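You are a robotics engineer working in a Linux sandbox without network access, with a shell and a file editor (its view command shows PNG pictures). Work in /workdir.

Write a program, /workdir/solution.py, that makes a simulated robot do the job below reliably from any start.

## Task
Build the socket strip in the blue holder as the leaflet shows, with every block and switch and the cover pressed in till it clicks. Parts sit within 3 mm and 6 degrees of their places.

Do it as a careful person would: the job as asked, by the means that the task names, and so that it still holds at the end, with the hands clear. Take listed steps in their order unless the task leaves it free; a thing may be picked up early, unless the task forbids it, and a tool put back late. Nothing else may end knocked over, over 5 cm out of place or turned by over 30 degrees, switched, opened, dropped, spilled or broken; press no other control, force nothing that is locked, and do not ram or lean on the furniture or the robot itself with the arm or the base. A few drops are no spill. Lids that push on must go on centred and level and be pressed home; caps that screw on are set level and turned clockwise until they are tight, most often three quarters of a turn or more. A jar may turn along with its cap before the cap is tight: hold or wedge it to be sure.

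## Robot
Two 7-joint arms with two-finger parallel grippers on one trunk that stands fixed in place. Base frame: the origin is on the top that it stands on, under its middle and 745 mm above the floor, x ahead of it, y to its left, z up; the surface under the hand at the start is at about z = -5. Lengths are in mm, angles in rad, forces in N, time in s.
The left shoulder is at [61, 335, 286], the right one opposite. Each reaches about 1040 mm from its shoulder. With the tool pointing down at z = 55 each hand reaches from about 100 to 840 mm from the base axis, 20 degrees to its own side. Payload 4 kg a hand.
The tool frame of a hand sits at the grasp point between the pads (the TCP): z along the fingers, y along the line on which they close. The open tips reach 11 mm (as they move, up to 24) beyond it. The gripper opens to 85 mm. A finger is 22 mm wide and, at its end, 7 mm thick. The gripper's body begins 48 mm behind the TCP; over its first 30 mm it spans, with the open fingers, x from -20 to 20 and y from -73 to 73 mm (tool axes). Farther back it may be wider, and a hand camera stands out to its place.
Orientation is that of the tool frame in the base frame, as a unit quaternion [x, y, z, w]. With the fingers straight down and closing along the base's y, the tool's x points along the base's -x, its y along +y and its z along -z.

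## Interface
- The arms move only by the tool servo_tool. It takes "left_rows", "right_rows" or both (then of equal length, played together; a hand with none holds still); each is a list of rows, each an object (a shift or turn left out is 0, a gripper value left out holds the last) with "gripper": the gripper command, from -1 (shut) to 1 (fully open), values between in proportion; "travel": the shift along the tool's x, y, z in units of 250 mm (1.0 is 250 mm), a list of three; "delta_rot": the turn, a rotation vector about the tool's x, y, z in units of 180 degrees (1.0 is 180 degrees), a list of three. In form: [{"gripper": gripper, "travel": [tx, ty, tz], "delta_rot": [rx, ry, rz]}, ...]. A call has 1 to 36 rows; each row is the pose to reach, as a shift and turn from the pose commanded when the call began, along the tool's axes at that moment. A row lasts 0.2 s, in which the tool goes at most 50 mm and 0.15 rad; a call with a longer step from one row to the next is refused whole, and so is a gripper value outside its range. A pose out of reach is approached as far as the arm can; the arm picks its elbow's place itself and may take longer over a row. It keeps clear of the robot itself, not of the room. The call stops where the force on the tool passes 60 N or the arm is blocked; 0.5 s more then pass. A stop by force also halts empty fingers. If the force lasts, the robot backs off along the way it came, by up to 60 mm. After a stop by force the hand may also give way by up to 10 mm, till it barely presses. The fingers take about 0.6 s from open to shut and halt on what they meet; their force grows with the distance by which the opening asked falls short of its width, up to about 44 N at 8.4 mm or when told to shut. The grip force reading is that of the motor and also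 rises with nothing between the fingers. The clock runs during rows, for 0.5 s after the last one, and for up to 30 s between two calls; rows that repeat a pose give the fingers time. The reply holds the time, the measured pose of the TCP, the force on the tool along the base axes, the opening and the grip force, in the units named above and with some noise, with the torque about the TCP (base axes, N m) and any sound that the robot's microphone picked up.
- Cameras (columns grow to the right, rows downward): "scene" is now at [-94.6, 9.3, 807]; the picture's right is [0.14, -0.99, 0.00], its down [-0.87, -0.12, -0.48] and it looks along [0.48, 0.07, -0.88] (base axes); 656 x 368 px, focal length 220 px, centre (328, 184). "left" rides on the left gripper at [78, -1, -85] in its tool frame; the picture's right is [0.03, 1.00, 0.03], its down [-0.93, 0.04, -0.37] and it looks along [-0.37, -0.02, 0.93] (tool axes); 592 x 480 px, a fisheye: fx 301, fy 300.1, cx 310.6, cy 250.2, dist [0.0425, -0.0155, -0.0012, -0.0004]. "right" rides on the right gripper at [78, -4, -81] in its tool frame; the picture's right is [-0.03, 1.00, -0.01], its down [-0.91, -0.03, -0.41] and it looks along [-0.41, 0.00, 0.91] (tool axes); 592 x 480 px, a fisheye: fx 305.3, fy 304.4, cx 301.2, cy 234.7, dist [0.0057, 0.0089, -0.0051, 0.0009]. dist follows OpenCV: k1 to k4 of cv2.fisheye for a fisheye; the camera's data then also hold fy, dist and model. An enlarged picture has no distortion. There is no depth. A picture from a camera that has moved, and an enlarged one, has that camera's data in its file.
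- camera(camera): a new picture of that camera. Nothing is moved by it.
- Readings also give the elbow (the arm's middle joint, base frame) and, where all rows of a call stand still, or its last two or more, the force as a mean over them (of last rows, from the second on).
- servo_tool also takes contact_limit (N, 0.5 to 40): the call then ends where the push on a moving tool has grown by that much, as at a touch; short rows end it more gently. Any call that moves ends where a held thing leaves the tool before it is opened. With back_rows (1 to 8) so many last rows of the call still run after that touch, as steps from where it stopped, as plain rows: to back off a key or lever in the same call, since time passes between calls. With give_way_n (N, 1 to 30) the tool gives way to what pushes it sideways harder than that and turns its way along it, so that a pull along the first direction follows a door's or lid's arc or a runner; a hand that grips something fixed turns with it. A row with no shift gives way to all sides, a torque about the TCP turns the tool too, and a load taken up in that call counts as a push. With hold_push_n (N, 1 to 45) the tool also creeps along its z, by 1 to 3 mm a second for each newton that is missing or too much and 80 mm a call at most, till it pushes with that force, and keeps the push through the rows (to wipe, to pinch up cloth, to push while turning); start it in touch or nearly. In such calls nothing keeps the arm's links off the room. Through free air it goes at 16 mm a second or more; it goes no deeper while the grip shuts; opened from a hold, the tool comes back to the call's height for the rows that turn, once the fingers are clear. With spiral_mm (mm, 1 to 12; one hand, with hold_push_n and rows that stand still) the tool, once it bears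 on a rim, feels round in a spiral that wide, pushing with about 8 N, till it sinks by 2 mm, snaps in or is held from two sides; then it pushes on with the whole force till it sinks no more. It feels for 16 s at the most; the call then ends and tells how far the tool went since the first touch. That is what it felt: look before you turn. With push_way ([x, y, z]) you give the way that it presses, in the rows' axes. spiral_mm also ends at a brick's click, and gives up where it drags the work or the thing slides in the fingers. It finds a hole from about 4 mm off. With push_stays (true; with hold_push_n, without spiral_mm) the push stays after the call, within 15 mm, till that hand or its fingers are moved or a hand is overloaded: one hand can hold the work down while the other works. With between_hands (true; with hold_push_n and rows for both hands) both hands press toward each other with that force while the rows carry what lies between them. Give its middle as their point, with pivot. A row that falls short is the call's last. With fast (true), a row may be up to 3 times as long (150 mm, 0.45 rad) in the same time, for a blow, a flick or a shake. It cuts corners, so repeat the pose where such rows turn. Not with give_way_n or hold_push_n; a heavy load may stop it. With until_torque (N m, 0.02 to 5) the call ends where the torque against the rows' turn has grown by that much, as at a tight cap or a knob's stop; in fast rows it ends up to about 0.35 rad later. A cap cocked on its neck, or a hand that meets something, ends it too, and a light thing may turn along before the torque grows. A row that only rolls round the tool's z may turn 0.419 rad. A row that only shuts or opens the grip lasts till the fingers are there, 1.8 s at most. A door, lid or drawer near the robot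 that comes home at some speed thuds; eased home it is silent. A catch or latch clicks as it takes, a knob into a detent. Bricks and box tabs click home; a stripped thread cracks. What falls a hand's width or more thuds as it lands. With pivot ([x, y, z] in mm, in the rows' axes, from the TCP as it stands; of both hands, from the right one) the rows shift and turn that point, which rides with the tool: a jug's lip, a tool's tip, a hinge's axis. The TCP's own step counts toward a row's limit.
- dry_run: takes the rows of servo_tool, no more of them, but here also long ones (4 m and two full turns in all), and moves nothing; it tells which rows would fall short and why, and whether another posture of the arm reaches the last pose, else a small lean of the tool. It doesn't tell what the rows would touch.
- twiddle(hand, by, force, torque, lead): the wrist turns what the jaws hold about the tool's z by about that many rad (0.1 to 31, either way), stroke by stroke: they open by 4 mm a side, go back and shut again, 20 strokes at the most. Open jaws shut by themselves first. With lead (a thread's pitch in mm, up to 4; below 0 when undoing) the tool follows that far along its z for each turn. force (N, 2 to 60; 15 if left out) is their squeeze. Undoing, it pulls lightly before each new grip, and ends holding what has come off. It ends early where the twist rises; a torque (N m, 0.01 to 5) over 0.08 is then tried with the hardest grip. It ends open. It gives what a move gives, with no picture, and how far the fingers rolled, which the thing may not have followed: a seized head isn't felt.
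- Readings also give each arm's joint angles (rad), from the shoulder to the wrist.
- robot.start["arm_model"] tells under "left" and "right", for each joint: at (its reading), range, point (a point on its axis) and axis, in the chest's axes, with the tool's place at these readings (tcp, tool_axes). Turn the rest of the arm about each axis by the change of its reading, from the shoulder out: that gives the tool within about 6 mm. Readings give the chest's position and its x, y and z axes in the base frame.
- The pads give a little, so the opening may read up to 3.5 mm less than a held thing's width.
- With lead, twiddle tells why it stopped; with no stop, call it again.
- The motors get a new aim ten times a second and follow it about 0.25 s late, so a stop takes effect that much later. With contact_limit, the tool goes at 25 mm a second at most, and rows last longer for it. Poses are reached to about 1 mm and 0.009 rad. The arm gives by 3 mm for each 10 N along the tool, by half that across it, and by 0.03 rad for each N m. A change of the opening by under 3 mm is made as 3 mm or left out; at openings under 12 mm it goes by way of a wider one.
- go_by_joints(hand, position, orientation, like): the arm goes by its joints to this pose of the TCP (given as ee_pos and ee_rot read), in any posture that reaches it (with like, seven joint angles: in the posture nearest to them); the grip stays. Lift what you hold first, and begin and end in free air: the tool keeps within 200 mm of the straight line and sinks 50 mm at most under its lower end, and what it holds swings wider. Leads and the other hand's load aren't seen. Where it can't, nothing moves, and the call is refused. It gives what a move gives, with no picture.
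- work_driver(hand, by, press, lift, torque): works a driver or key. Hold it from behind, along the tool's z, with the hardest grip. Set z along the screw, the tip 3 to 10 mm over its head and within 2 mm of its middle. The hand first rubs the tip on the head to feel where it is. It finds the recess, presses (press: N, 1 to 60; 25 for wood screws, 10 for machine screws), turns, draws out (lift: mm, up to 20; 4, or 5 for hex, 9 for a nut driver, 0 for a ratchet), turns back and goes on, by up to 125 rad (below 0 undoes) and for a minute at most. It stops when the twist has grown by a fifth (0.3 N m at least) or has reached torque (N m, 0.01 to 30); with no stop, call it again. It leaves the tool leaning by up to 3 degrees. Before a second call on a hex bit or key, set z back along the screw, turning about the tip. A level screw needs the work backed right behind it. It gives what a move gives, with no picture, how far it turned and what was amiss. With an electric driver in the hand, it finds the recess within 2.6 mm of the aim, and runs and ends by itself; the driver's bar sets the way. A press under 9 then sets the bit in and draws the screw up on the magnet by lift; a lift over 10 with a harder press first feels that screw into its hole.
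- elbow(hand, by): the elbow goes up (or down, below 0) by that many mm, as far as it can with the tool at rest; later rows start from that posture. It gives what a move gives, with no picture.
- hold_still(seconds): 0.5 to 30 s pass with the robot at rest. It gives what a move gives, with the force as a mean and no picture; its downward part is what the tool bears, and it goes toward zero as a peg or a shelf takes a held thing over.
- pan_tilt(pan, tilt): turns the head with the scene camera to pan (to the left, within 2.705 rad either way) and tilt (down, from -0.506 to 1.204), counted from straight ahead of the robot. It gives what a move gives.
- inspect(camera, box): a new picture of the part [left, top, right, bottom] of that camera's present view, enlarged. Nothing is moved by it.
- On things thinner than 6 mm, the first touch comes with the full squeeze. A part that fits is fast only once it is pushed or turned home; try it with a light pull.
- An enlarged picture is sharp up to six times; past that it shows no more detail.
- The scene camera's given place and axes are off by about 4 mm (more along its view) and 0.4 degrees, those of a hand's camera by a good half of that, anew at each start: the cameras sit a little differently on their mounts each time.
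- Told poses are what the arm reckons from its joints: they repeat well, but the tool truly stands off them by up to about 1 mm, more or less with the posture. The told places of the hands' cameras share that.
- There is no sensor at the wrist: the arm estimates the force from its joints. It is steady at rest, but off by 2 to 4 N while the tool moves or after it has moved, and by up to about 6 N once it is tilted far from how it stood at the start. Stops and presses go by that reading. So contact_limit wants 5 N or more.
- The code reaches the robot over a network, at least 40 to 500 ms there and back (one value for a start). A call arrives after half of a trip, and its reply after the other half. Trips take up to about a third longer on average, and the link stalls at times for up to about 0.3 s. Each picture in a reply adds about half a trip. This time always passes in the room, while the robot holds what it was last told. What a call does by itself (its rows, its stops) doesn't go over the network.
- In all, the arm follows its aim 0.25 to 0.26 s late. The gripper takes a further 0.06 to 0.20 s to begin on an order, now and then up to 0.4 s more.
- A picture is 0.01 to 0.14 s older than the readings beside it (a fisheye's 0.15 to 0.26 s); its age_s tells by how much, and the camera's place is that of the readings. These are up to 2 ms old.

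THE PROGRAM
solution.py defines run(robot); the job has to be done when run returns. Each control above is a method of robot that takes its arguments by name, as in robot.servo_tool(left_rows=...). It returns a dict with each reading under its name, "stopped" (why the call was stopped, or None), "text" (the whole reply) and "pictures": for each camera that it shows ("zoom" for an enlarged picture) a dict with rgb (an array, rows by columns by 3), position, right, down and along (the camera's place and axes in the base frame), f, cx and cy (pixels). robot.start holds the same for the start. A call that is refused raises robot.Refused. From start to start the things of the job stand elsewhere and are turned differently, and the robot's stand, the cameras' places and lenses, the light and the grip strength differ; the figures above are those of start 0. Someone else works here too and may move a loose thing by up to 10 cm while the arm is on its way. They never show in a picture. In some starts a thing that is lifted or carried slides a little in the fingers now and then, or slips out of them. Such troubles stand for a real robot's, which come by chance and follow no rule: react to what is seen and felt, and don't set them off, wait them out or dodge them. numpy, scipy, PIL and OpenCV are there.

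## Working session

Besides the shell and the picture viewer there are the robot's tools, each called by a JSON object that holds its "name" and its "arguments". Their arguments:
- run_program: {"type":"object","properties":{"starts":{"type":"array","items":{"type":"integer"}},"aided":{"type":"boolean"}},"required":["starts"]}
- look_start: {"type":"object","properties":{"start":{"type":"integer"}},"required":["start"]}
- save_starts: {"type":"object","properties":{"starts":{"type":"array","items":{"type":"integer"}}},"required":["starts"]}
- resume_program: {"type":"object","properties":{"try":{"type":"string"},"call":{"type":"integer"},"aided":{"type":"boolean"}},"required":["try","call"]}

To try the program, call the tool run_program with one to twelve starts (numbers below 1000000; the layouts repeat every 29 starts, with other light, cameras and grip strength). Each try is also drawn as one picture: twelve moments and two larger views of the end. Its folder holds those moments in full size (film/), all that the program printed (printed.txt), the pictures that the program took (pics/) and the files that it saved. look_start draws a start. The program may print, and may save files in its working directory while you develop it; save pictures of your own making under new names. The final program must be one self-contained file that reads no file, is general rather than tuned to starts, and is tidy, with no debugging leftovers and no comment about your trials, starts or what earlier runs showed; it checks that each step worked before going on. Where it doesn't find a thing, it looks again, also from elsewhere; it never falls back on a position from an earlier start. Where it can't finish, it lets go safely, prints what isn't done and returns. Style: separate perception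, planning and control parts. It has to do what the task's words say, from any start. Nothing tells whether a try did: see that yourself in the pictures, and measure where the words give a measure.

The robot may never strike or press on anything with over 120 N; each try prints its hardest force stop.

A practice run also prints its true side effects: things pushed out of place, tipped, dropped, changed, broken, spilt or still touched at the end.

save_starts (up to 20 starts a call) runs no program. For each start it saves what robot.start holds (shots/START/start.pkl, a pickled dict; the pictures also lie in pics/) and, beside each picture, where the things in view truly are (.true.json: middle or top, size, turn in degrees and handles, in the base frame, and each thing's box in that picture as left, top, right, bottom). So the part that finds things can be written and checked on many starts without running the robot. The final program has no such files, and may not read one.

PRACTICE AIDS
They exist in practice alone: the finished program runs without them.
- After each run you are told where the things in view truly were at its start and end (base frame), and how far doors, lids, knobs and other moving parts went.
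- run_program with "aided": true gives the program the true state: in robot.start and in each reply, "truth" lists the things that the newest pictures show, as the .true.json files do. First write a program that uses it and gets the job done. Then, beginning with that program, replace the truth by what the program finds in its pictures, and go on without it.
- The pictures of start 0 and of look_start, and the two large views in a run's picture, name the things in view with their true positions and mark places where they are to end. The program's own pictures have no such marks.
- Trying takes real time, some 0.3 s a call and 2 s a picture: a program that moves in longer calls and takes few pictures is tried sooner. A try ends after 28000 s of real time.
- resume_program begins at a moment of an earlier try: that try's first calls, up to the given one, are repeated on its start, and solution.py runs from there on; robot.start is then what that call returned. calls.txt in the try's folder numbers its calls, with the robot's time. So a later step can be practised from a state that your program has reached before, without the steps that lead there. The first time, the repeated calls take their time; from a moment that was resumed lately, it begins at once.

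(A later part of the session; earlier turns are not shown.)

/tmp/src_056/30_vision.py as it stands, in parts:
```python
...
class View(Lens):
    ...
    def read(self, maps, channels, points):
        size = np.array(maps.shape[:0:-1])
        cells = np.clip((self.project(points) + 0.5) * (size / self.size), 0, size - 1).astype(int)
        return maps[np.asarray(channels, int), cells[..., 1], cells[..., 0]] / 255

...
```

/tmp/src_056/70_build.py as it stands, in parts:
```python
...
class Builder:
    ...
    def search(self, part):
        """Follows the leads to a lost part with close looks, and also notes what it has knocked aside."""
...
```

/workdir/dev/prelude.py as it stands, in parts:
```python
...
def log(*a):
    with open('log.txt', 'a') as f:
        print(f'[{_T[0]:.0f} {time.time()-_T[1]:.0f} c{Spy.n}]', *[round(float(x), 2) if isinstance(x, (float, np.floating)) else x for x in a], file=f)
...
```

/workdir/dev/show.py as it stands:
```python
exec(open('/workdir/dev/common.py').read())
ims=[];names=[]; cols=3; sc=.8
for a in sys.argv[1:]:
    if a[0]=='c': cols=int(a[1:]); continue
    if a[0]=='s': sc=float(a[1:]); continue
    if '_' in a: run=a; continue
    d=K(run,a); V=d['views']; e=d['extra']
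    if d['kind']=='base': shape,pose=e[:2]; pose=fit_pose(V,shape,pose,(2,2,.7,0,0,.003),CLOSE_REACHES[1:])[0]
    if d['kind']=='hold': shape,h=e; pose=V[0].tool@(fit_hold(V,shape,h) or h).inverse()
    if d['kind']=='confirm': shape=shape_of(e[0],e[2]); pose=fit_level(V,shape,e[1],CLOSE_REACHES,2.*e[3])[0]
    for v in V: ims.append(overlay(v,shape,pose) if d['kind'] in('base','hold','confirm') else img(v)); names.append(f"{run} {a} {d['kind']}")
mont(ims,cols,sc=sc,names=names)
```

```bash
cd /workdir && cat src/70_build.py
```

```text
# ======================================================================
# Control: the job
# ======================================================================

SURVEY_BOX = (130, 30, 470, 330)
MOST_BUMPS, MOST_SETBACKS, MOST_STEPS = 3, 10, 40
LEAST_PROUD, MOST_PROUD = -4.0, 2.0


class Builder:
    """Builds the strip part by part, and looks before and after each move."""

    def __init__(self, robot):
        self.robot, self.bench = robot, Bench()
        self.arms = {side: Arm(robot, side) for side in SIDES}
        self.planner = Planner(self.bench, self.arms)
        self.surveys, self.views = 0, []

    def build(self):
        for arm in self.arms.values():
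            with suppress(Setback):
                arm.move(arm.aim.raised(max(0.0, Clutter.TALL + 70 - arm.aim.p[2])))
        self.look_for_wall()
        self.persist(self.survey, lambda: self.bench.base.pose)
        self.persist(self.touch_base, lambda: self.bench.touched)
        self.persist(self.read_leaflet, lambda: self.bench.order)
        for part in self.bench.order:
            self.planner.shunned.clear()
            self.persist(partial(self.advance, part), lambda: part.seated)

    def persist(self, step, done):
        """Repeats a step till its goal is met, and gives up after too many setbacks."""
        setbacks = 0
        for _ in range(MOST_STEPS):
            try:
                step()
            except Setback as setback:
                log('SETBACK', setback)  #dbg
                setbacks += 1
                if setbacks == MOST_SETBACKS:
                    raise setback
                self.raise_hands()
                self.bench.in_doubt = True
            if done():
                return
        raise Setback("no headway")

    def advance(self, part):
        """Does the next thing that a part needs on its way into the strip."""
        log('--', part)  #dbg
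        if part.entered:
            self.press(part)
        elif self.bench.in_doubt or not part.pose:
            self.survey()
            self.search(part)
        elif part.hides_its_top():
            self.examine(part)
        else:
            self.carry(part)

    def withdraw(self):
        self.raise_hands()
        for side in SIDES * 2:
            with suppress(Setback):
                if self.bench.wall:
                    self.park(self.arms[side])

    # Getting about

    def raise_hands(self):
        for arm in self.arms.values():
            with suppress(Setback):
                self.rise(arm)

    def rise(self, arm):
        above = lifted(arm.aim, self.bench.table_z)
        if above.gap(arm.aim)[0] > 1:
            arm.move(above)

    def steer(self, arm, q, load=None):
        if arm.bumps >= MOST_BUMPS:
            raise Setback(f"the {arm.side} arm keeps meeting something that is not seen")
        way = self.planner.space(arm.side, other_q=self.planner.other(arm.side).q).way(arm.q, q, arm.opening, load)
        try:
            if way is None:
                raise Setback(f"no free way for the {arm.side} arm")
            for stop in way:
                arm.travel(stop)
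        except Setback as setback:
            self.planner.shun(arm.side, q)
            if OUT_OF_REACH in str(setback):
                self.planner.out_of_reach.append((arm.side, q[:4]))
            raise

    def park(self, arm):
        if not self.planner.is_waiting(arm):
            self.steer(arm, self.planner.waiting[arm.side])

    def go(self, side, q, load=None):
        """Brings an arm into a posture once the other has made room, and returns it."""
        try:
            self.park(self.planner.other(side))
        except Setback:
            self.park(self.arms[side])
            self.park(self.planner.other(side))
        self.steer(self.arms[side], q, load)
        return self.arms[side]

    # Looking

    def look_for_wall(self):
        views = []
        for pans in ((-0.3, 0.3), (-0.9, 0.9)):
            for pan in pans:
                self.robot.pan_tilt(pan=pan, tilt=0.95)
                picture = self.robot.camera(camera="scene")["pictures"]["scene"]
                views.append(View(picture, "head", Pose(), Lens.told_pose(picture)))
            keep('wall', views, None)  #dbg
            self.bench.wall = find_wall(views)
            if self.bench.wall:
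                return
        raise Setback("the wall behind the table is not in sight")

    def survey(self):
        self.look_round()
        self.take_stock()

    def look_round(self):
        """Takes views of the whole table, each time from other places."""
        self.views, shift = [], turn(EZ * 2.4 * self.surveys)[:2, 0] * (60 if self.surveys else 0)
        self.surveys += 1
        for side, stations in STATIONS.items():
            for q in (self.planner.station(side, eye + shift, target, yaw) for eye, target, yaw in stations):
                with suppress(Setback):
                    if q is not None:
                        arm, other = self.go(side, q), self.planner.other(side)
                        if not arm.calibrated:
                            arm.calibrate()
                        self.views.append(arm.picture(SURVEY_BOX).block(other.chain.solids(other.q)))
        keep('survey', self.views, self.bench)  #dbg

    def take_stock(self):
        if not self.bench.take_stock(self.views):
            raise Setback("the holder, the rack or the leaflet is not in sight")
        for view in self.views:
            arm = self.arms[view.side]
            arm.mount, arm.grey = view.tool.inverse() @ view.camera, view.grey
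        log('bench', round(self.bench.scale * 100, 2), self.bench.table_z, [(str(t), t.pose and t.pose.p.round(1).tolist()) for t in self.bench.kit])  #dbg

    def touch_base(self):
        """Feels the true height of the base, and corrects the survey by it."""
        self.bench.level(self.bear_on(self.bench.base, 12, LIGHT_PRESS)[0] + PAD_GIVE)
        self.take_stock()

    def look_from(self, point, sights, radius):
        """Views of a point from one of some offsets."""
        outlook = self.planner.outlook(point, sights)
        if not outlook:
            return []
        arm = self.go(*outlook)
        self.planner.shun(*outlook)
        arm.grip(FULL_OPENING)
        return arm.look([point], radius)

    def search(self, part):
        """Follows the leads to a lost part with close looks, and also notes what it has knocked aside."""
        while not part.pose:
            if not part.leads:
                raise Setback(f"the {part} is nowhere to be seen")
            spot, views = np.array([*part.leads.pop(0), self.bench.table_z + 20]), []
            for way in yaws(90):
                with suppress(Setback):
                    views += self.look_from(spot, sights_round(way(EX + EY), (0, 25, -25), (60, 72), (280, 340)), SEARCH_RADIUS)
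            keep('drop', views, (str(part), spot, self.bench))  #dbg
            near = [other for other in self.bench.parts if np.linalg.norm(other.last_pose.p - spot) < SEARCH_RADIUS]
            for thing in dict.fromkeys([part, *near]):
                if len(views) > 1 and not thing.pose:
                    self.bench.find_stray(thing, views, spot)
            if part.pose:
                self.bench.map_clutter(self.views)

    def read_leaflet(self):
        if self.bench.in_doubt:
            self.look_round()
            self.bench.find_leaflet(self.views, self.bench.base.pose)
            self.take_stock()
        leaflet = self.bench.leaflet.pose
        sights = sights_round(leaflet.R[:, 2], (0, 25, -25), (45, 30), (300, 380))
        for view in self.look_from(leaflet(np.mean(LEAFLET_SWITCH_SPOTS, 0)), sights, 75):
            keep('leaflet', [view], leaflet)  #dbg
            colours = read_leaflet(view, leaflet)
            if colours:
                return self.bench.assign_seats(colours)
        raise Setback("the leaflet cannot be read")

    def examine(self, part):
        """Looks at the ends of a lying block till it has seen the top."""
        views = []
        for end in (part.pose.R[:, 2], -part.pose.R[:, 2]):
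            if not part.examined:
                views += self.look_from(part.pose.p, sights_round(end, (25, -25, 45, -45), (45, 35), (230, 300)), 40)
                if views:
                    self.confirm(part, views)
        part.examined = True

    def confirm(self, part, views):
        if not self.bench.confirm(part, views):
            raise Setback(f"the {part} is not where it was")

    def sight_base(self, arm, part, leave, hold):
        """Measures the base from above a seat, past the held part, and returns the seat's pose."""
        seat = self.bench.base.pose.inverse() @ leave.pose
        for distance in (60, 100, 140) if part is self.bench.cover else (0,):
            if distance:
                arm.move(self.planner.aside(leave, hold.local(part.shape.body.surface(12)), distance))
            views = arm.look(leave.pose(part.shape.spots()), 60)
            if self.bench.confirm_base(views, [box.placed(arm.tool @ hold.inverse()) for box in part.shape.solids]):
                return self.bench.base.pose @ seat
        raise Setback("the base is not where it was")

    def check_hold(self, arm, part, grasp):
        """The tool's pose in the frame of the part as that now sits in the fingers."""
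        pose = arm.tool @ grasp.hold.inverse()
        hold = arm.holds(grasp.width) and fit_hold(arm.look(pose(part.shape.spots()), 34), part.shape, grasp.hold)
        if not hold:
            raise Setback(f"the {part} has slipped")
        return hold

    # Handling

    def carry(self, part):
        """Takes a part and leaves it in its seat, or on the table in a pose that is nearer to that."""
        route = self.planner.route(part, tight=False) or self.planner.route(part, tight=True)
        if not route:
            if part.stray:
                part.lose(part.last_pose)
            raise Setback(f"no way to bring the {part} to its seat")
        take, leave = route[:2]
        grasp, arm = take.grasp, self.go(take.grasp.side, take.q)
        arm.grip(max(grasp.opening, 45))
        self.confirm(part, arm.look(part.pose(part.shape.spots()), 40))
        if np.greater(part.pose.gap(take.pose), (6, 0.15)).any():
            return
        tool, load = part.pose @ grasp.hold, grasp.hold.local(part.shape.body.surface(12))
        self.pick(arm, part, take, tool)
        origin, part.pose = part.pose, None
        try:
            self.rise(arm)
            self.go(arm.side, leave.q, load)
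            hold = self.check_hold(arm, part, grasp)
            (self.insert if leave.into_seat else self.set_down)(arm, part, leave, hold)
        except Setback:
            self.planner.shun(arm.side, leave.q)
            last_pose = arm.tool @ grasp.hold.inverse()
            over_its_slot = part in self.bench.rails and np.hypot(*(last_pose.p - origin.p)[:2]) < 5
            if self.put_back(arm, take, tool, load) or over_its_slot:
                part.pose = origin
            else:
                part.lose(last_pose)
            raise
        part.stray = False
        arm.grip(grasp.opening)
        self.rise(arm)

    def pick(self, arm, part, take, tool):
        arm.grip(take.grasp.opening)
        try:
            self.lower(arm, tool)
            if take.grasp.tight:
                arm.move(tool.raised(-2))
            arm.grip(0)
            log('grip', take.grasp.width, arm.opening)  #dbg
            if not arm.holds(take.grasp.width):
                raise Setback(f"the fingers missed the {part}")
        except Setback:
            self.planner.shun(arm.side, take.q)
            part.lose(part.pose)
            arm.grip(take.grasp.opening)
            raise

    def lower(self, arm, tool):
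        arm.move(overhead(tool, self.bench.table_z), poised(tool))
        arm.feel(tool)
        arm.settle()

    def set_down(self, arm, part, leave, hold):
        tool = leave.pose @ hold
        height = self.planner.lowest(leave.grasp, tool, np.arange(0, 5, 0.5))
        if height is None:
            raise Setback(f"no room to set the {part} down")
        self.lower(arm, tool.raised(height + 3))
        arm.move(tool.raised(height - 0.5), pace=2.0)
        part.pose = leave.pose

    def insert(self, arm, part, leave, hold):
        """Lowers a part into the mouth of its seat, and pushes a slender one home if the fingers have room.

        A part that has slid down in the fingers is in before the hand is low; to lift it would lift the base."""
        tool = self.sight_base(arm, part, leave, hold) @ hold
        rim = entry_height(part, self.bench.scale)
        lowest = self.planner.lowest(leave.grasp, tool, np.arange(0, rim - 2.2, 0.5))
        if lowest is None:
            raise Setback(f"no room to put the {part} in")
        height = max(lowest, rim - ENTRY_DEPTHS.get(part.kind, 7.0))
        inside = tool.p[2] + (height + 1.2 if part.shape.long else rim - 0.2 * (rim - height))
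        arm.clicked, all_the_way = False, part.shape.slender and lowest == 0
        try:
            self.lower(arm, tool.raised(rim + 3))
            arm.move(tool.raised(height), pace=2.0)
            log('insert', rim, height, arm.tool.p - tool.p)  #dbg
            if all_the_way or arm.tool.p[2] > inside:
                arm.grope(PRESS_IN_GRIP if all_the_way else NUDGE)
                log('groped', arm.tool.p - tool.p, arm.clicked)  #dbg
            if not arm.clicked and arm.tool.p[2] > inside:
                raise Setback(f"the {part} does not go in")
        except Setback:
            if not arm.is_caught():
                raise
        arm.ease()
        part.entered, part.seated = True, arm.clicked and arm.tool.p[2] < tool.p[2] + 3
        part.pose = self.bench.seat_of(part) if part.seated else arm.tool @ hold.inverse()

    def put_back(self, arm, take, tool, load):
        """Returns what is still in the fingers to where it was taken, else lets go low; tells whether it is back."""
        back = False
        arm.grip(0)
        with suppress(Setback):
            self.rise(arm)
            if not arm.is_empty():
                self.steer(arm, take.q, load)
                self.lower(arm, tool)
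                back = True
        with suppress(Setback):
            if not arm.is_empty() and arm.tool.p[2] > tool.p[2] + CLOSING_IN:
                arm.feel(arm.aim.raised(self.bench.table_z + 12 - arm.aim(FINGERTIPS)[2]))
        arm.grip(max(take.grasp.opening, arm.opening + 6))
        return back

    def bear_on(self, thing, height, force):
        """Presses on a thing with the fingertips from a height above its seat.

        Tells how far above the seat the thing then stood, and whether it clicked."""
        plan = self.planner.press(thing)
        if not plan:
            raise Setback(f"no way to press on the {thing}")
        arm = self.go(plan.grasp.side, plan.q)
        self.planner.shun(arm.side, plan.q)
        arm.grip(plan.grasp.width)
        if thing in self.bench.blocks:
            self.bench.confirm_base(arm.look([plan.pose.p], 60), thing.solids())
        tool = self.bench.seat_of(thing) @ plan.grasp.hold
        try:
            self.lower(arm, tool.raised(height))
            return arm.push(force, height - LEAST_PROUD).p[2] - tool.p[2], arm.clicked
        finally:
            self.raise_hands()

    def press(self, part):
        """Presses a part home, harder and harder till it clicks; a rail only has to lie on the floor of its slot."""
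        for tries_left in (2, 1, 0):
            with suppress(Setback):
                force = FAIR_PRESS if part in self.bench.rails and tries_left == 2 else FIRM_PRESS
                proud, clicked = self.bear_on(part, entry_height(part, self.bench.scale) + 1, force)
                log('proud', proud)  #dbg
                if proud < LEAST_PROUD:
                    break
                if proud < MOST_PROUD + clicked and (clicked or not tries_left or part is not self.bench.cover):
                    part.pose, part.seated = self.bench.seat_of(part), True
                    return
        part.lose(self.bench.seat_of(part))
        raise Setback(f"the {part} does not go home")


def run(robot):
    robot = Spy(robot)  #dbg
    builder = Builder(robot)
    robot.builder = builder  #dbg
    try:
        builder.build()
    except (Setback, robot.Refused) as trouble:
        print(f"Stopped: {trouble}.")
    builder.withdraw()
    missing = [str(part) for part in builder.bench.parts if not part.seated]
    print(f"Not done: {', '.join(missing)}." if missing else "The socket strip is built.")
```

```bash
cd /workdir && python dev/show.py 056_start139 k006drop c2 s.9; cat src/55_plan.py
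```

```text
# ======================================================================
# Planning: grasps and carries
# ======================================================================

BEHIND_MAST = Box.between((-900, -15, -100), (-30, 15, 1500))
LEAST_ENTRY, GAP_BETWEEN_ARMS = 3.3, 8.0
PRESS_LEANS = (0, 7, -7, 14, -14, 20, -20, 27, -27, 34, -34, 40, -40)
ENTRY_DEPTHS = {"rail": 10.0, "cover": 8.0}
CARRY_COST, CHANGE_OF_HANDS_COST, TOPPLING_COST, AVERSION = 30.0, 12.0, 60.0, 20.0
MOST_STATES = 600

# Where the camera stands for a survey, where it looks and how the hand is turned; an idle arm waits at its last.
SURVEY_HEIGHT = 430.0
STATIONS = {"right": [((330, -60), (350, -110), 70), ((220, -130), (180, -70), -70),
                      ((320, -380), (330, -300), -70), ((300, -600), (280, -420), 0)],
            "left": [((340, 130), (370, 130), -70), ((220, 130), (190, 80), 70), ((330, 400), (350, 380), 70),
                     ((340, 400), (290, 420), -60), ((240, 620), (240, 480), 0)]}

# How far the middle of the fingertips goes past a part's face, and by what share of a leaning pad's dip less.
BITES = ((12.0, 0.0), (6.5, 0.5), (4.0, 0.8))
LEAST_PATCH, PATCH_COST = 30.0, 700.0

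# The angles of the fingers to a part's faces, each with the cosine from which on a face counts as met.
SLANTS = [*product((0, 10, 20, 27, 33, 40, 50, 57, 63, 70, 80), [0.7]), *product((27, 40, 50, 63), [0.4])]


class Grasp:
    """A way for one hand to hold a part; hold is the tool's pose in the part's frame.

    A tight grasp opens the fingers less and lets them brush past other things."""

    def __init__(self, side, hold, width, cost=0.0, tight=False):
        self.side, self.hold, self.width, self.cost, self.tight = side, hold, width, cost, tight
        self.opening, self.least_gap = (width + 5, 0.05) if tight else (max(width + 10, 13), 1.5)


class Visit:
    """A hand coming down to a part's pose with a grasp, from the posture q above it."""

    def __init__(self, grasp, pose, q, into_seat=False):
        self.grasp, self.pose, self.q, self.into_seat = grasp, pose, q, into_seat

    def room(self, space, tool, least):
        """The clearance of the hand, open and shut, on its way down to a tool pose; -1 if under least."""
        gap = space.descent(tool, np.sign(self.q[5]), self.grasp.opening, least)
        return gap if gap < 0 else min(gap, space.descent(tool, np.sign(self.q[5]), self.grasp.width, least))


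def grasps_of(shape, tight):
    """Grasps across each axis of a box-like part that leave room for the table; the less the pads cover, the dearer."""
    corners = np.concatenate([box.corners() for box in shape.solids])
    middle, half = (corners.max(0) + corners.min(0)) / 2, shape.half
    pad = grid(np.arange(0.5 - PAD_HALF_WIDTH, PAD_HALF_WIDTH), [0], -np.arange(0.5, 16)).reshape(-1, 3)
    offsets = shape.offsets() if shape.long else (0, 4.5, -4.5) + (7, -7) * int(shape.slender)
    for axis, sign, quarters, (angle, facing), (depth, share), offset in product(
            range(3), (1, -1), range(4), SLANTS, BITES if tight else BITES[:-1], offsets):
        closing, width = np.eye(3)[axis] * sign, np.ptp(corners[:, axis])
        approach = turn(np.eye(3)[axis] * np.radians(90 * quarters + angle))[:, axis - 1]
        corner, met = PAD_HALF_WIDTH * np.sqrt(np.maximum(1 - approach ** 2, 0)), (np.abs(approach) > facing) & (half < 40)
        depths = np.minimum(depth - share * corner * (met.sum() == 1), 2 * half - 2.3 - corner)
        tips = np.where(met, np.sign(approach) * (depths - half), offset * EX)
        tips[axis] = middle[axis]
        if width < FULL_OPENING - 10 and offset in (0, tips[0]):
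            R = np.array([np.cross(closing, approach), closing, approach]).T
            patch = (np.abs(tips + pad @ R.T) < np.maximum(half - CHAMFER, 0.5)).all(1).sum()
            if patch > LEAST_PATCH:
                cost = PATCH_COST / patch + (1, 0, 10)[axis] + (offset / 12) ** 2 + abs(offset) / 4
                yield from (Grasp(side, Pose(tips - approach * tip_reach(width), R), width, cost, tight) for side in SIDES)


def lean_of(tool):
    """The angle in degrees between the fingers and straight down."""
    return np.degrees(np.arccos(np.clip(-tool.R[2, 2], -1, 1)))


def effort(start, goal):
    return 2.0 * np.abs(goal - start).max() + stride(start, goal) / 600


def entry_height(part, scale):
    """How far above its seat a part is when its foot is level with the rim of the base."""
    return RIM_Z * scale + part.shape.half[2] - part.seat.p[2]


class Planner:
    """Chooses hands, grasps and postures from the arms' present postures and what is on the bench."""

    def __init__(self, bench, arms):
        self.bench, self.arms = bench, arms
        self.shunned, self.out_of_reach = [], []

    @cached_property
    def waiting(self):
        return {side: self.station(side, *STATIONS[side][-1]) for side in SIDES}

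    def station(self, side, eye, target, yaw):
        """The posture for a view of a survey, swung round the shoulder till it is well clear of the wall; or None."""
        arm, wall = self.arms[side], self.bench.wall
        q = arm.chain.posture(viewpoint(arm.mount, np.array([*eye, SURVEY_HEIGHT]), (*target, 0), np.radians(yaw)), 1)
        space = Space(arm.chain, [WALL.grown(20).placed(wall)], Clutter(), self.bench.table_z)
        swung = [q + angle * np.eye(7)[0] for angle in sorted(np.linspace(-1.6, 1.6, 33), key=abs) if q is not None]
        return next((q for q in swung if space.clearance(q, FULL_OPENING) > 10), None)

    def other(self, side):
        return self.arms[SIDES[side == "left"]]

    def is_waiting(self, arm):
        return arm.tool.gap(arm.chain.tool(self.waiting[arm.side]))[0] < 10

    def space(self, side, but=(), other_q=None):
        """The room for one arm, with the other one waiting unless its posture is given."""
        other = self.other(side)
        solids = [Box(box.pose, box.half, box.radius + GAP_BETWEEN_ARMS)
                  for box in other.chain.solids(self.waiting[other.side] if other_q is None else other_q)]
        solids += [box.grown((2, 2, 0)) for part in self.bench.blocks if part.seated and part not in but
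                   for box in part.solids()]
        solids += [*MAST, BEHIND_MAST, WALL.placed(self.bench.wall), *self.bench.solids(but)]
        return Space(self.arms[side].chain, solids, self.bench.clutter, self.bench.table_z)

    def postures(self, side, tool, after=None):
        """The postures that reach a tool pose, each with the cost of getting there now or after a visit."""
        if after and after.grasp.side == side:
            start, cost = after.q, 0.0
        else:
            start, cost = self.arms[side].q, CHANGE_OF_HANDS_COST * bool(after or not self.is_waiting(self.other(side)))
        found = (self.arms[side].chain.posture(tool, bend) for bend in (1, -1))
        return [(cost + effort(start, q) + self.aversion(side, q), q) for q in found if q is not None and abs(q[5]) > 0.25]

    def shun(self, side, q):
        """Makes a posture dearer, so that another try goes about it in another way."""
        self.shunned.append((side, q))

    def aversion(self, side, q):
        return sum(AVERSION for whose, bad in self.shunned + self.out_of_reach * 10
                   if whose == side and np.abs(q[:len(bad)] - bad).max() < 0.12)

    def rests(self, part, space):
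        """Poses in which a block can be set down on a free spot, near its way to the base."""
        if part not in self.bench.blocks:
            return []
        spots, goal = self.bench.clutter.spots, self.bench.seat_of(part).p
        room = np.minimum(space.gaps(spots + 8 * EZ), space.gaps(spots + 60 * EZ))
        detour = np.linalg.norm(spots - part.pose.p, axis=1) + np.linalg.norm(spots - goal, axis=1)
        merit, chosen = np.minimum(room, 80) - 0.06 * detour, []
        for spot in spots[room > 38][np.argsort(-merit[room > 38])]:
            if len(chosen) < 10 and all(np.linalg.norm(spot - other) > 90 for other in chosen):
                chosen.append(spot)
        faces = [Pose(R=self.bench.base.pose.R @ turn(axis * QUARTER)) for axis in (0 * EX, EX, -EX, EY, -EY)]
        return [rest for face in faces for spot in chosen
                for rest in yaws(45, rest=face.moved(spot).raised(np.abs(face.R[2]) @ part.shape.half))]

    def hazard(self, space, part, visit):
        """The cost of a visit's lack of room; infinite if the hand does not fit.

        Near tall things the way may have to lead high over them. A slender block may topple out of its seat's mouth
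        unless the fingers have room to take it all the way in."""
        tool, least = visit.pose @ visit.grasp.hold, visit.grasp.least_gap / (1 + visit.into_seat)
        cost = max(0.0, 160 - space.gaps(visit.pose.p + [200 * EZ])[0]) / 6
        if visit.into_seat:
            cost = TOPPLING_COST * (part.shape.slender and visit.room(space, tool, least) < least)
            tool = tool.raised(entry_height(part, self.bench.scale) - LEAST_ENTRY)
        gap = visit.room(space, tool, least)
        return np.inf if gap < least else cost + max(0.0, 7 - gap) * (0.5 if visit.into_seat else 2)

    def visits(self, grasp, pose, after, into_seat=False):
        """The visits that a grasp allows to a pose, each with its cost."""
        _, slant, down = pose.R[2] @ grasp.hold.R
        if abs(slant) < 0.65 and down < (-0.75 if into_seat else -0.4):
            tool = overhead(pose @ grasp.hold, self.bench.table_z)
            cost = (lean_of(tool) / 10) ** 2 * (5 if into_seat else 0.2 if down < -0.6 else 0.8)
            for travel, q in self.postures(grasp.side, tool, after):
                yield cost + (CARRY_COST + grasp.cost) / 2 + travel, Visit(grasp, pose, q, into_seat)

    def route(self, part, tight):
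        """The cheapest chain of visits, taking and leaving by turns, that brings a part into its seat.

        A stray block is first set down on the table, where it can be told which end is its top."""
        spaces = {side: self.space(side, [part]) for side in SIDES}
        grasps, rests = list(grasps_of(part.shape, tight)), self.rests(part, spaces["left"])
        seats, last_costs = yaws(180, rest=self.bench.seat_of(part))[part.kind == "cover":], {}
        for grasp, seat in product(grasps, seats):
            for cost, visit in self.visits(grasp, seat, None, True):
                cost += self.hazard(spaces[grasp.side], part, visit)
                if cost < last_costs.get(grasp, np.inf):
                    last_costs[grasp] = cost

        def may_finish(chain):
            return chain[-1].grasp in last_costs and not (len(chain) == 1 and part.stray and rests)

        def next_visits(chain):
            last = chain[-1] if chain else None
            if len(chain) % 2:
                options = [(last.grasp, pose) for pose in rests + seats * may_finish(chain)]
            else:
                options = [(grasp, last.pose if last else part.pose) for grasp in grasps]
            return [step for grasp, pose in options for step in self.visits(grasp, pose, last, pose in seats)]

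        def still_to_pay(chain):
            last = chain[-1]
            if last.into_seat or len(chain) % 2 and may_finish(chain):
                return 0.0 if last.into_seat else last_costs[last.grasp]
            if len(chain) % 2:
                carries = 1 + np.searchsorted((66, 156), lean_of(last.grasp.hold))
            else:
                carries = 1.5 - round(last.pose.R[2, 2])
            return min(last_costs.values()) + 1.7 * CARRY_COST * carries

        order, done = count(), set()
        queue = [(0.0, next(order), 0.0, [], True)]
        while last_costs and queue and len(done) < MOST_STATES:
            _, _, cost, chain, checked = heappop(queue)
            state = chain and (chain[-1].grasp if len(chain) % 2 else chain[-1].pose) or None
            if state in done:
                continue
            if not checked:
                steps = [(self.hazard(spaces[chain[-1].grasp.side], part, chain[-1]), chain)]
            elif chain and chain[-1].into_seat:
                log('route',part,cost,len(done),[(v.grasp.side[0],round(lean_of(v.pose@v.grasp.hold)),round(v.grasp.width),int(v.grasp.cost),*v.pose.p[:2].round().astype(int).tolist()) for v in chain])  #dbg
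                return chain
            else:
                done.add(state)
                steps = [(extra, chain + [visit]) for extra, visit in next_visits(chain)]
            for extra, longer in steps:
                if extra < np.inf:
                    heappush(queue, (cost + extra + still_to_pay(longer), next(order), cost + extra, longer, not checked))
        return None

    def lowest(self, grasp, tool, heights):
        """The first of some heights over a tool pose at which the fingers have room to let go, or None."""
        space = self.space(grasp.side)
        fingers = np.concatenate([box.surface(3) for opening in (grasp.width, grasp.opening)
                                  for box in finger_boxes(opening)[:4]])
        for height in heights:
            points = tool.raised(height)(fingers)
            if space.room(as_balls(points, 0)) > -1 and points[:, 2].min() > self.bench.table_z:
                return height
        return None

    def aside(self, visit, load, distance):
        """A tool pose up to a distance beside that of a visit, from which the camera sees past the hand's load."""
        space = self.space(visit.grasp.side)
        tool = space.chain.tool(visit.q)

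        def is_free(pose):
            q = space.chain.posture(pose, np.sign(visit.q[5]))
            return q is not None and np.abs(q - visit.q).max() < 1.2 and space.clearance(q, FULL_OPENING, load) > 8

        poses = [tool.moved(tool.R[:, 1] * distance * share) for share in (1, -1, 0.8, -0.8, 0.5, -0.5)]
        return next((pose for pose in poses if is_free(pose) and is_free(tool.towards(pose, 0.5))), tool)

    def press(self, thing):
        """The visit that presses on a thing in its seat with the fingertips, or None.

        On wide things they straddle the pockets. An arm that reaches far gives too much for a firm press."""
        pose, options = self.bench.seat_of(thing), []
        spaces = {side: self.space(side, self.bench.kit) for side in SIDES}
        top = max(box.corners()[:, 2].max() for box in thing.shape.solids)
        width = 40 * self.bench.scale if thing in (self.bench.base, self.bench.cover) else 0.0
        rests = yaws(45 if thing in self.bench.blocks else 180)
        for side, rest, lean, offset in product(SIDES, rests, PRESS_LEANS, thing.shape.offsets()):
            R = rest.R @ turn(EY * np.radians(lean)) @ FINGERS_DOWN
            lowest = EZ * tip_reach(width) - EX * PAD_HALF_WIDTH * np.sign(lean and R[2, 0])
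            grasp = Grasp(side, Pose(EX * offset + EZ * top - R @ lowest, R), width)
            reach = np.linalg.norm((pose.p - self.arms[side].chain.shoulder)[:2])
            strain = (lean / 10) ** 2 * 8 + (offset / 6) ** 2 + max(0.0, reach - 420) / 4 + 40 * abs(R[0, 1] * R[1, 1])
            options += [(cost + strain, Visit(grasp, pose, q))
                        for cost, q in self.postures(side, overhead(pose @ grasp.hold, self.bench.table_z))]
        for _, visit in sorted(options, key=lambda option: option[0]):
            if spaces[visit.grasp.side].descent(pose @ visit.grasp.hold, np.sign(visit.q[5]), width, 2.0) > 0:
                log('press', visit.grasp.side, lean_of(visit.grasp.hold), visit.grasp.hold(FINGERTIPS))  #dbg
                return visit
        return None

    def outlook(self, point, sights):
        """Side and posture from which a camera sees a point from one of some offsets, unhindered if it can; or None."""
        options = []
        for side, sight, yaw in product(SIDES, sights, np.radians(range(0, 360, 45))):
            tool = viewpoint(self.arms[side].mount, point + sight, point, yaw)
            options += [(cost + lean_of(tool) / 20, side, q, sight) for cost, q in self.postures(side, tool)]
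        for choosy, (_, side, q, sight) in product((True, False), sorted(options, key=lambda option: option[0])):
            space, stand = self.space(side), self.arms[side].chain.stand(q)
            ray = point + np.linspace(50 * unit(sight), sight, 30)
            if choosy and (space.gaps(ray).min() < 15 or any(box.grown(10).hides(ray[-1], ray[0]) for box in (*MAST, *stand))):
                continue
            if min(box.distance(ray).min() for box in stand) > 15 and space.clearance(q, FULL_OPENING) > 20:
                return side, q
        return None

Traceback (most recent call last):
  File "/workdir/dev/show.py", line 7, in <module>
    d=K(run,a); V=d['views']; e=d['extra']
  File "<string>", line 88, in K
ValueError: invalid literal for int() with base 10: 'k006drop'
```

View /tmp/m.png

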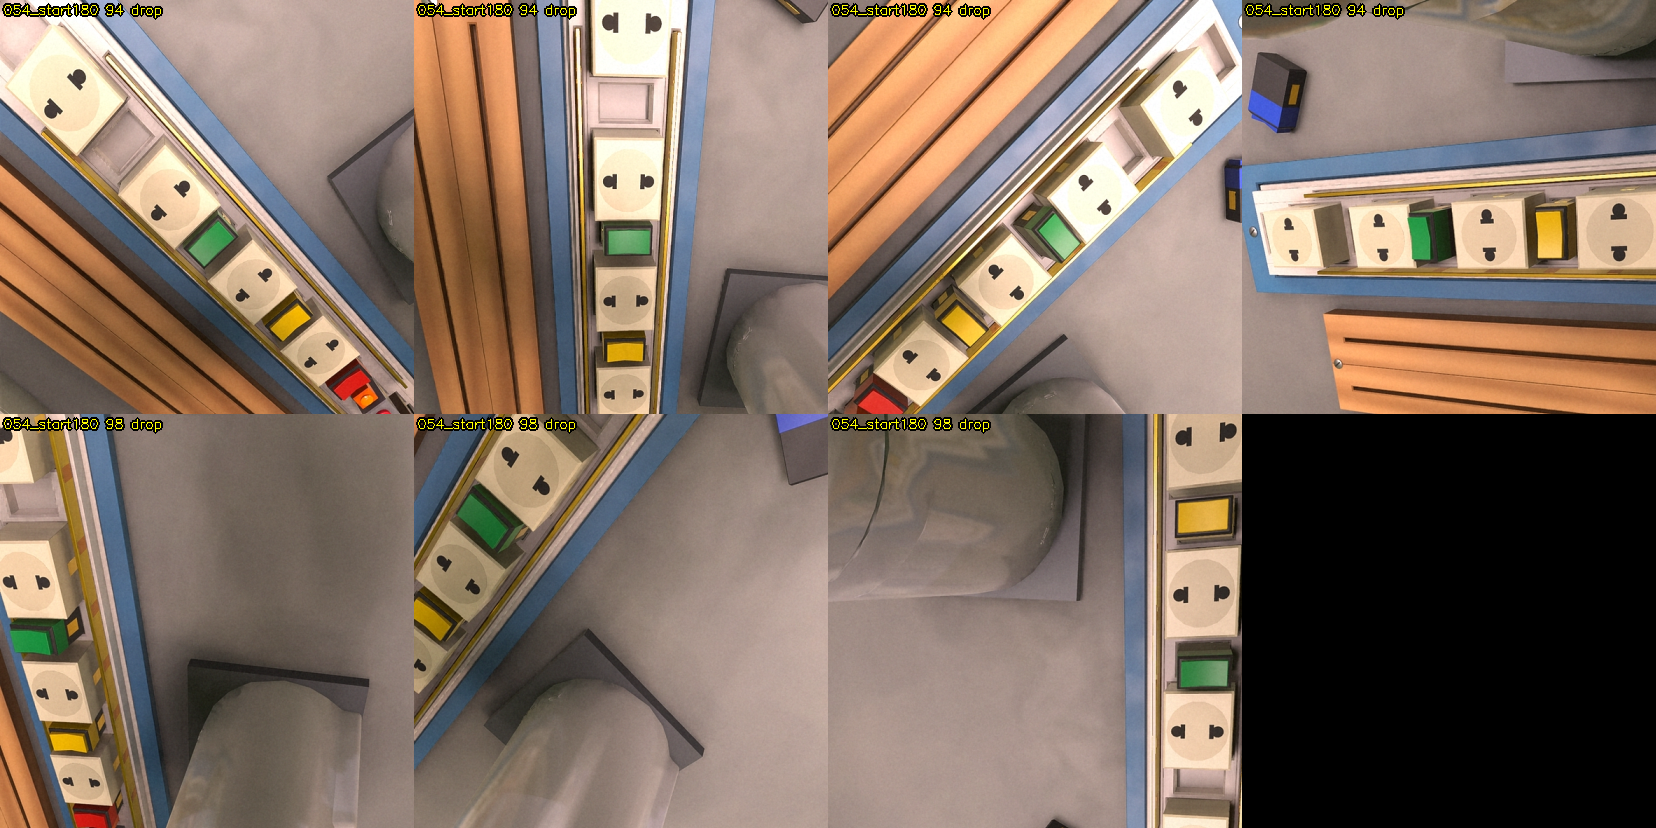

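```bash
cd /workdir && python dev/show.py 056_start139 6 c2 s1
```

```text
(no output)
```

View /tmp/m.png

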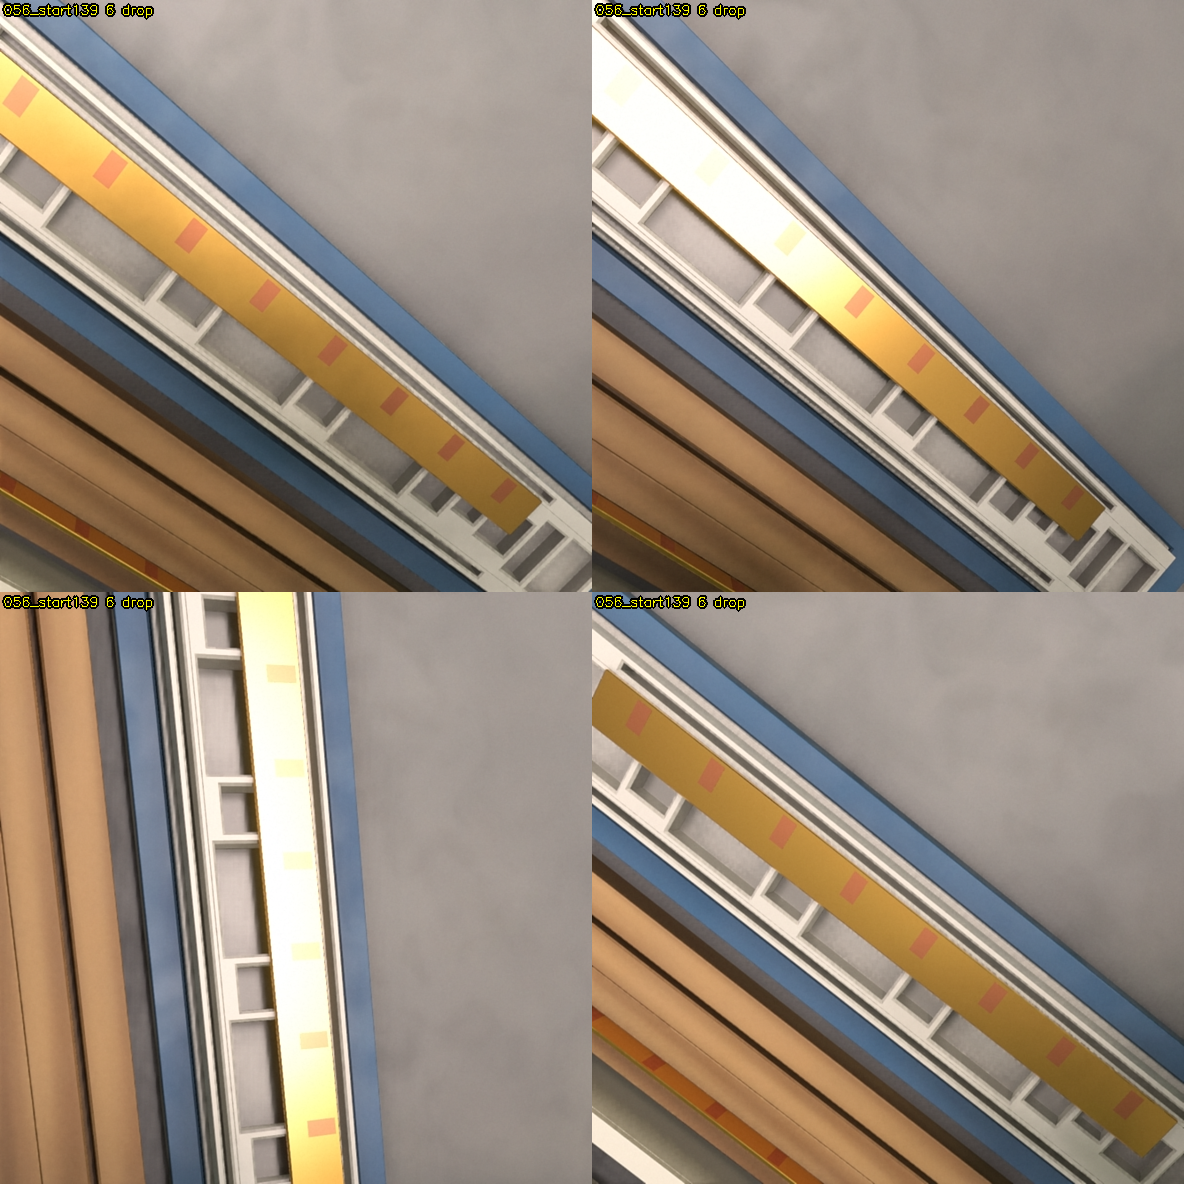

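```bash
cd /workdir && cat dev/slips.py | head -40; python - <<'E'
import glob,re,collections
car=collections.Counter(); sl=collections.Counter(); runs=0
for f in sorted(glob.glob('runs/0*/log.txt')):
    L=open(f).read().splitlines()
    if len(L)<50: continue
    runs+=1; cur=None
    for i,l in enumerate(L):
        m=re.search(r'\] route (\w+)',l)
        if m: cur=m.group(1)
        if '] grip ' in l: car[cur]+=1
        if 'SETBACK' in l and ('left the tool' in l or 'has slipped' in l):
            sl[cur]+=1
            if cur in('rail','cover'): print(f,l[:120])
print(runs); print({k:(sl[k],car[k]) for k in car})
E
```

```text
import re,glob,sys,collections
N=collections.Counter(); T=collections.Counter(); runs=0
for f in sorted(sum([glob.glob(f'/workdir/runs/{b}_*/log.txt') for b in sys.argv[1:]],[])):
    t0=None; out=[]; k=0; runs+=1; last=0
    for l in open(f):
        m=re.match(r'\[(\d+) \d+ c(\d+)\] (\S+) ?(.*)',l)
        if not m: continue
        t,c,w,rest=int(m[1]),m[2],m[3],m[4]
        if w=='--':
            if t0: T[part]+=t-t0
            part=rest.split()[-1]; t0=None
        if w=='grip' and float(rest.split()[1])>.9: t0=t; N[part]+=1; k+=1
        if t0 and ((w=='EVENT' and 'left the tool' in rest) or (w=='SETBACK' and 'slipped' in rest)): out.append(f"{part}#{k}+{t-t0}s(c{c}{'' if w=='EVENT' else ' slid'})")
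    if out: print(f.split('/')[-2],' '.join(out))
print(runs,{p:(N[p],T[p]//N[p]) for p in N})
runs/020_start0/log.txt [2129 1830 c1263] SETBACK the right arm fell short: stopped in row 5 (right hand): the held thing left the tool; the com
runs/020_start0/log.txt [2157 1852 c1275] SETBACK the left arm fell short: stopped in row 4 (left hand): the held thing left the tool; the comma
runs/020_start0/log.txt [2185 1872 c1288] SETBACK the left arm fell short: stopped in row 4 (left hand): the held thing left the tool; the comma
runs/020_start0/log.txt [2214 1896 c1302] SETBACK the left arm fell short: stopped in row 4 (left hand): the held thing left the tool; the comma
runs/020_start0/log.txt [2238 1916 c1312] SETBACK the left arm fell short: stopped in row 4 (left hand): the held thing left the tool; the comma
runs/020_start0/log.txt [2257 1933 c1325] SETBACK the left arm fell short: stopped in row 4 (left hand): the held thing left the tool; the comma
runs/020_start4/log.txt [2427 1953 c1306] SETBACK the right arm fell short: stopped in row 5 (right hand): the held thing left the tool; the com
runs/020_start5/log.txt [1842 1576 c994] SETBACK the right arm fell short: stopped in row 5 (right hand): the held thing left the tool; the comm
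runs/022_start2/log.txt [166 211 c69] SETBACK the left arm fell short: stopped in row 4 (left hand): the held thing left the tool; the commanded
runs/022_start9/log.txt [1847 1475 c979] SETBACK the right arm fell short: stopped in row 5 (right hand): the held thing left the tool; the comm
runs/042_start43/log.txt [163 230 c73] SETBACK the left arm fell short: stopped in row 4 (left hand): the held thing left the tool; the commanded
runs/049_start100/log.txt [199 291 c81] SETBACK the right arm fell short: stopped in row 4 (right hand): the held thing left the tool; the command
runs/049_start111/log.txt [242 348 c122] SETBACK the left arm fell short: stopped in row 4 (left hand): the held thing left the tool; the commande
runs/051_start115/log.txt [187 298 c75] SETBACK the left arm fell short: stopped in row 5 (left hand): the held thing left the tool; the commanded
runs/051_start115/log.txt [662 692 c287] SETBACK the left arm fell short: stopped in row 4 (left hand): the held thing left the tool; the commande
runs/051_start116/log.txt [1908 1739 c981] SETBACK the left arm fell short: stopped in row 4 (left hand): the held thing left the tool; the comman
runs/052_start151/log.txt [2499 2226 c1413] SETBACK the cover has slipped
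runs/052_start151/log.txt [2641 2360 c1480] SETBACK the cover has slipped
runs/054_start126/log.txt [2122 2024 c1149] SETBACK the left arm fell short: stopped in row 5 (left hand): the held thing left the tool; the comma
runs/054_start127/log.txt [234 348 c128] SETBACK the left arm fell short: stopped in row 4 (left hand): the held thing left the tool; the commande
runs/056_start139/log.txt [170 264 c73] SETBACK the left arm fell short: stopped (left hand): the held thing left the tool; the commanded pose is 
108
{'rail': (8, 236), 'mains': (12, 262), 'fuse': (9, 251), 'breaker': (5, 248), 'lamp': (1, 238), 'outlet': (4, 385), 'red': (6, 231), 'yellow': (11, 216), 'green': (7, 225), 'blue': (6, 210), 'charger': (9, 205), 'cover': (13, 96)}
```

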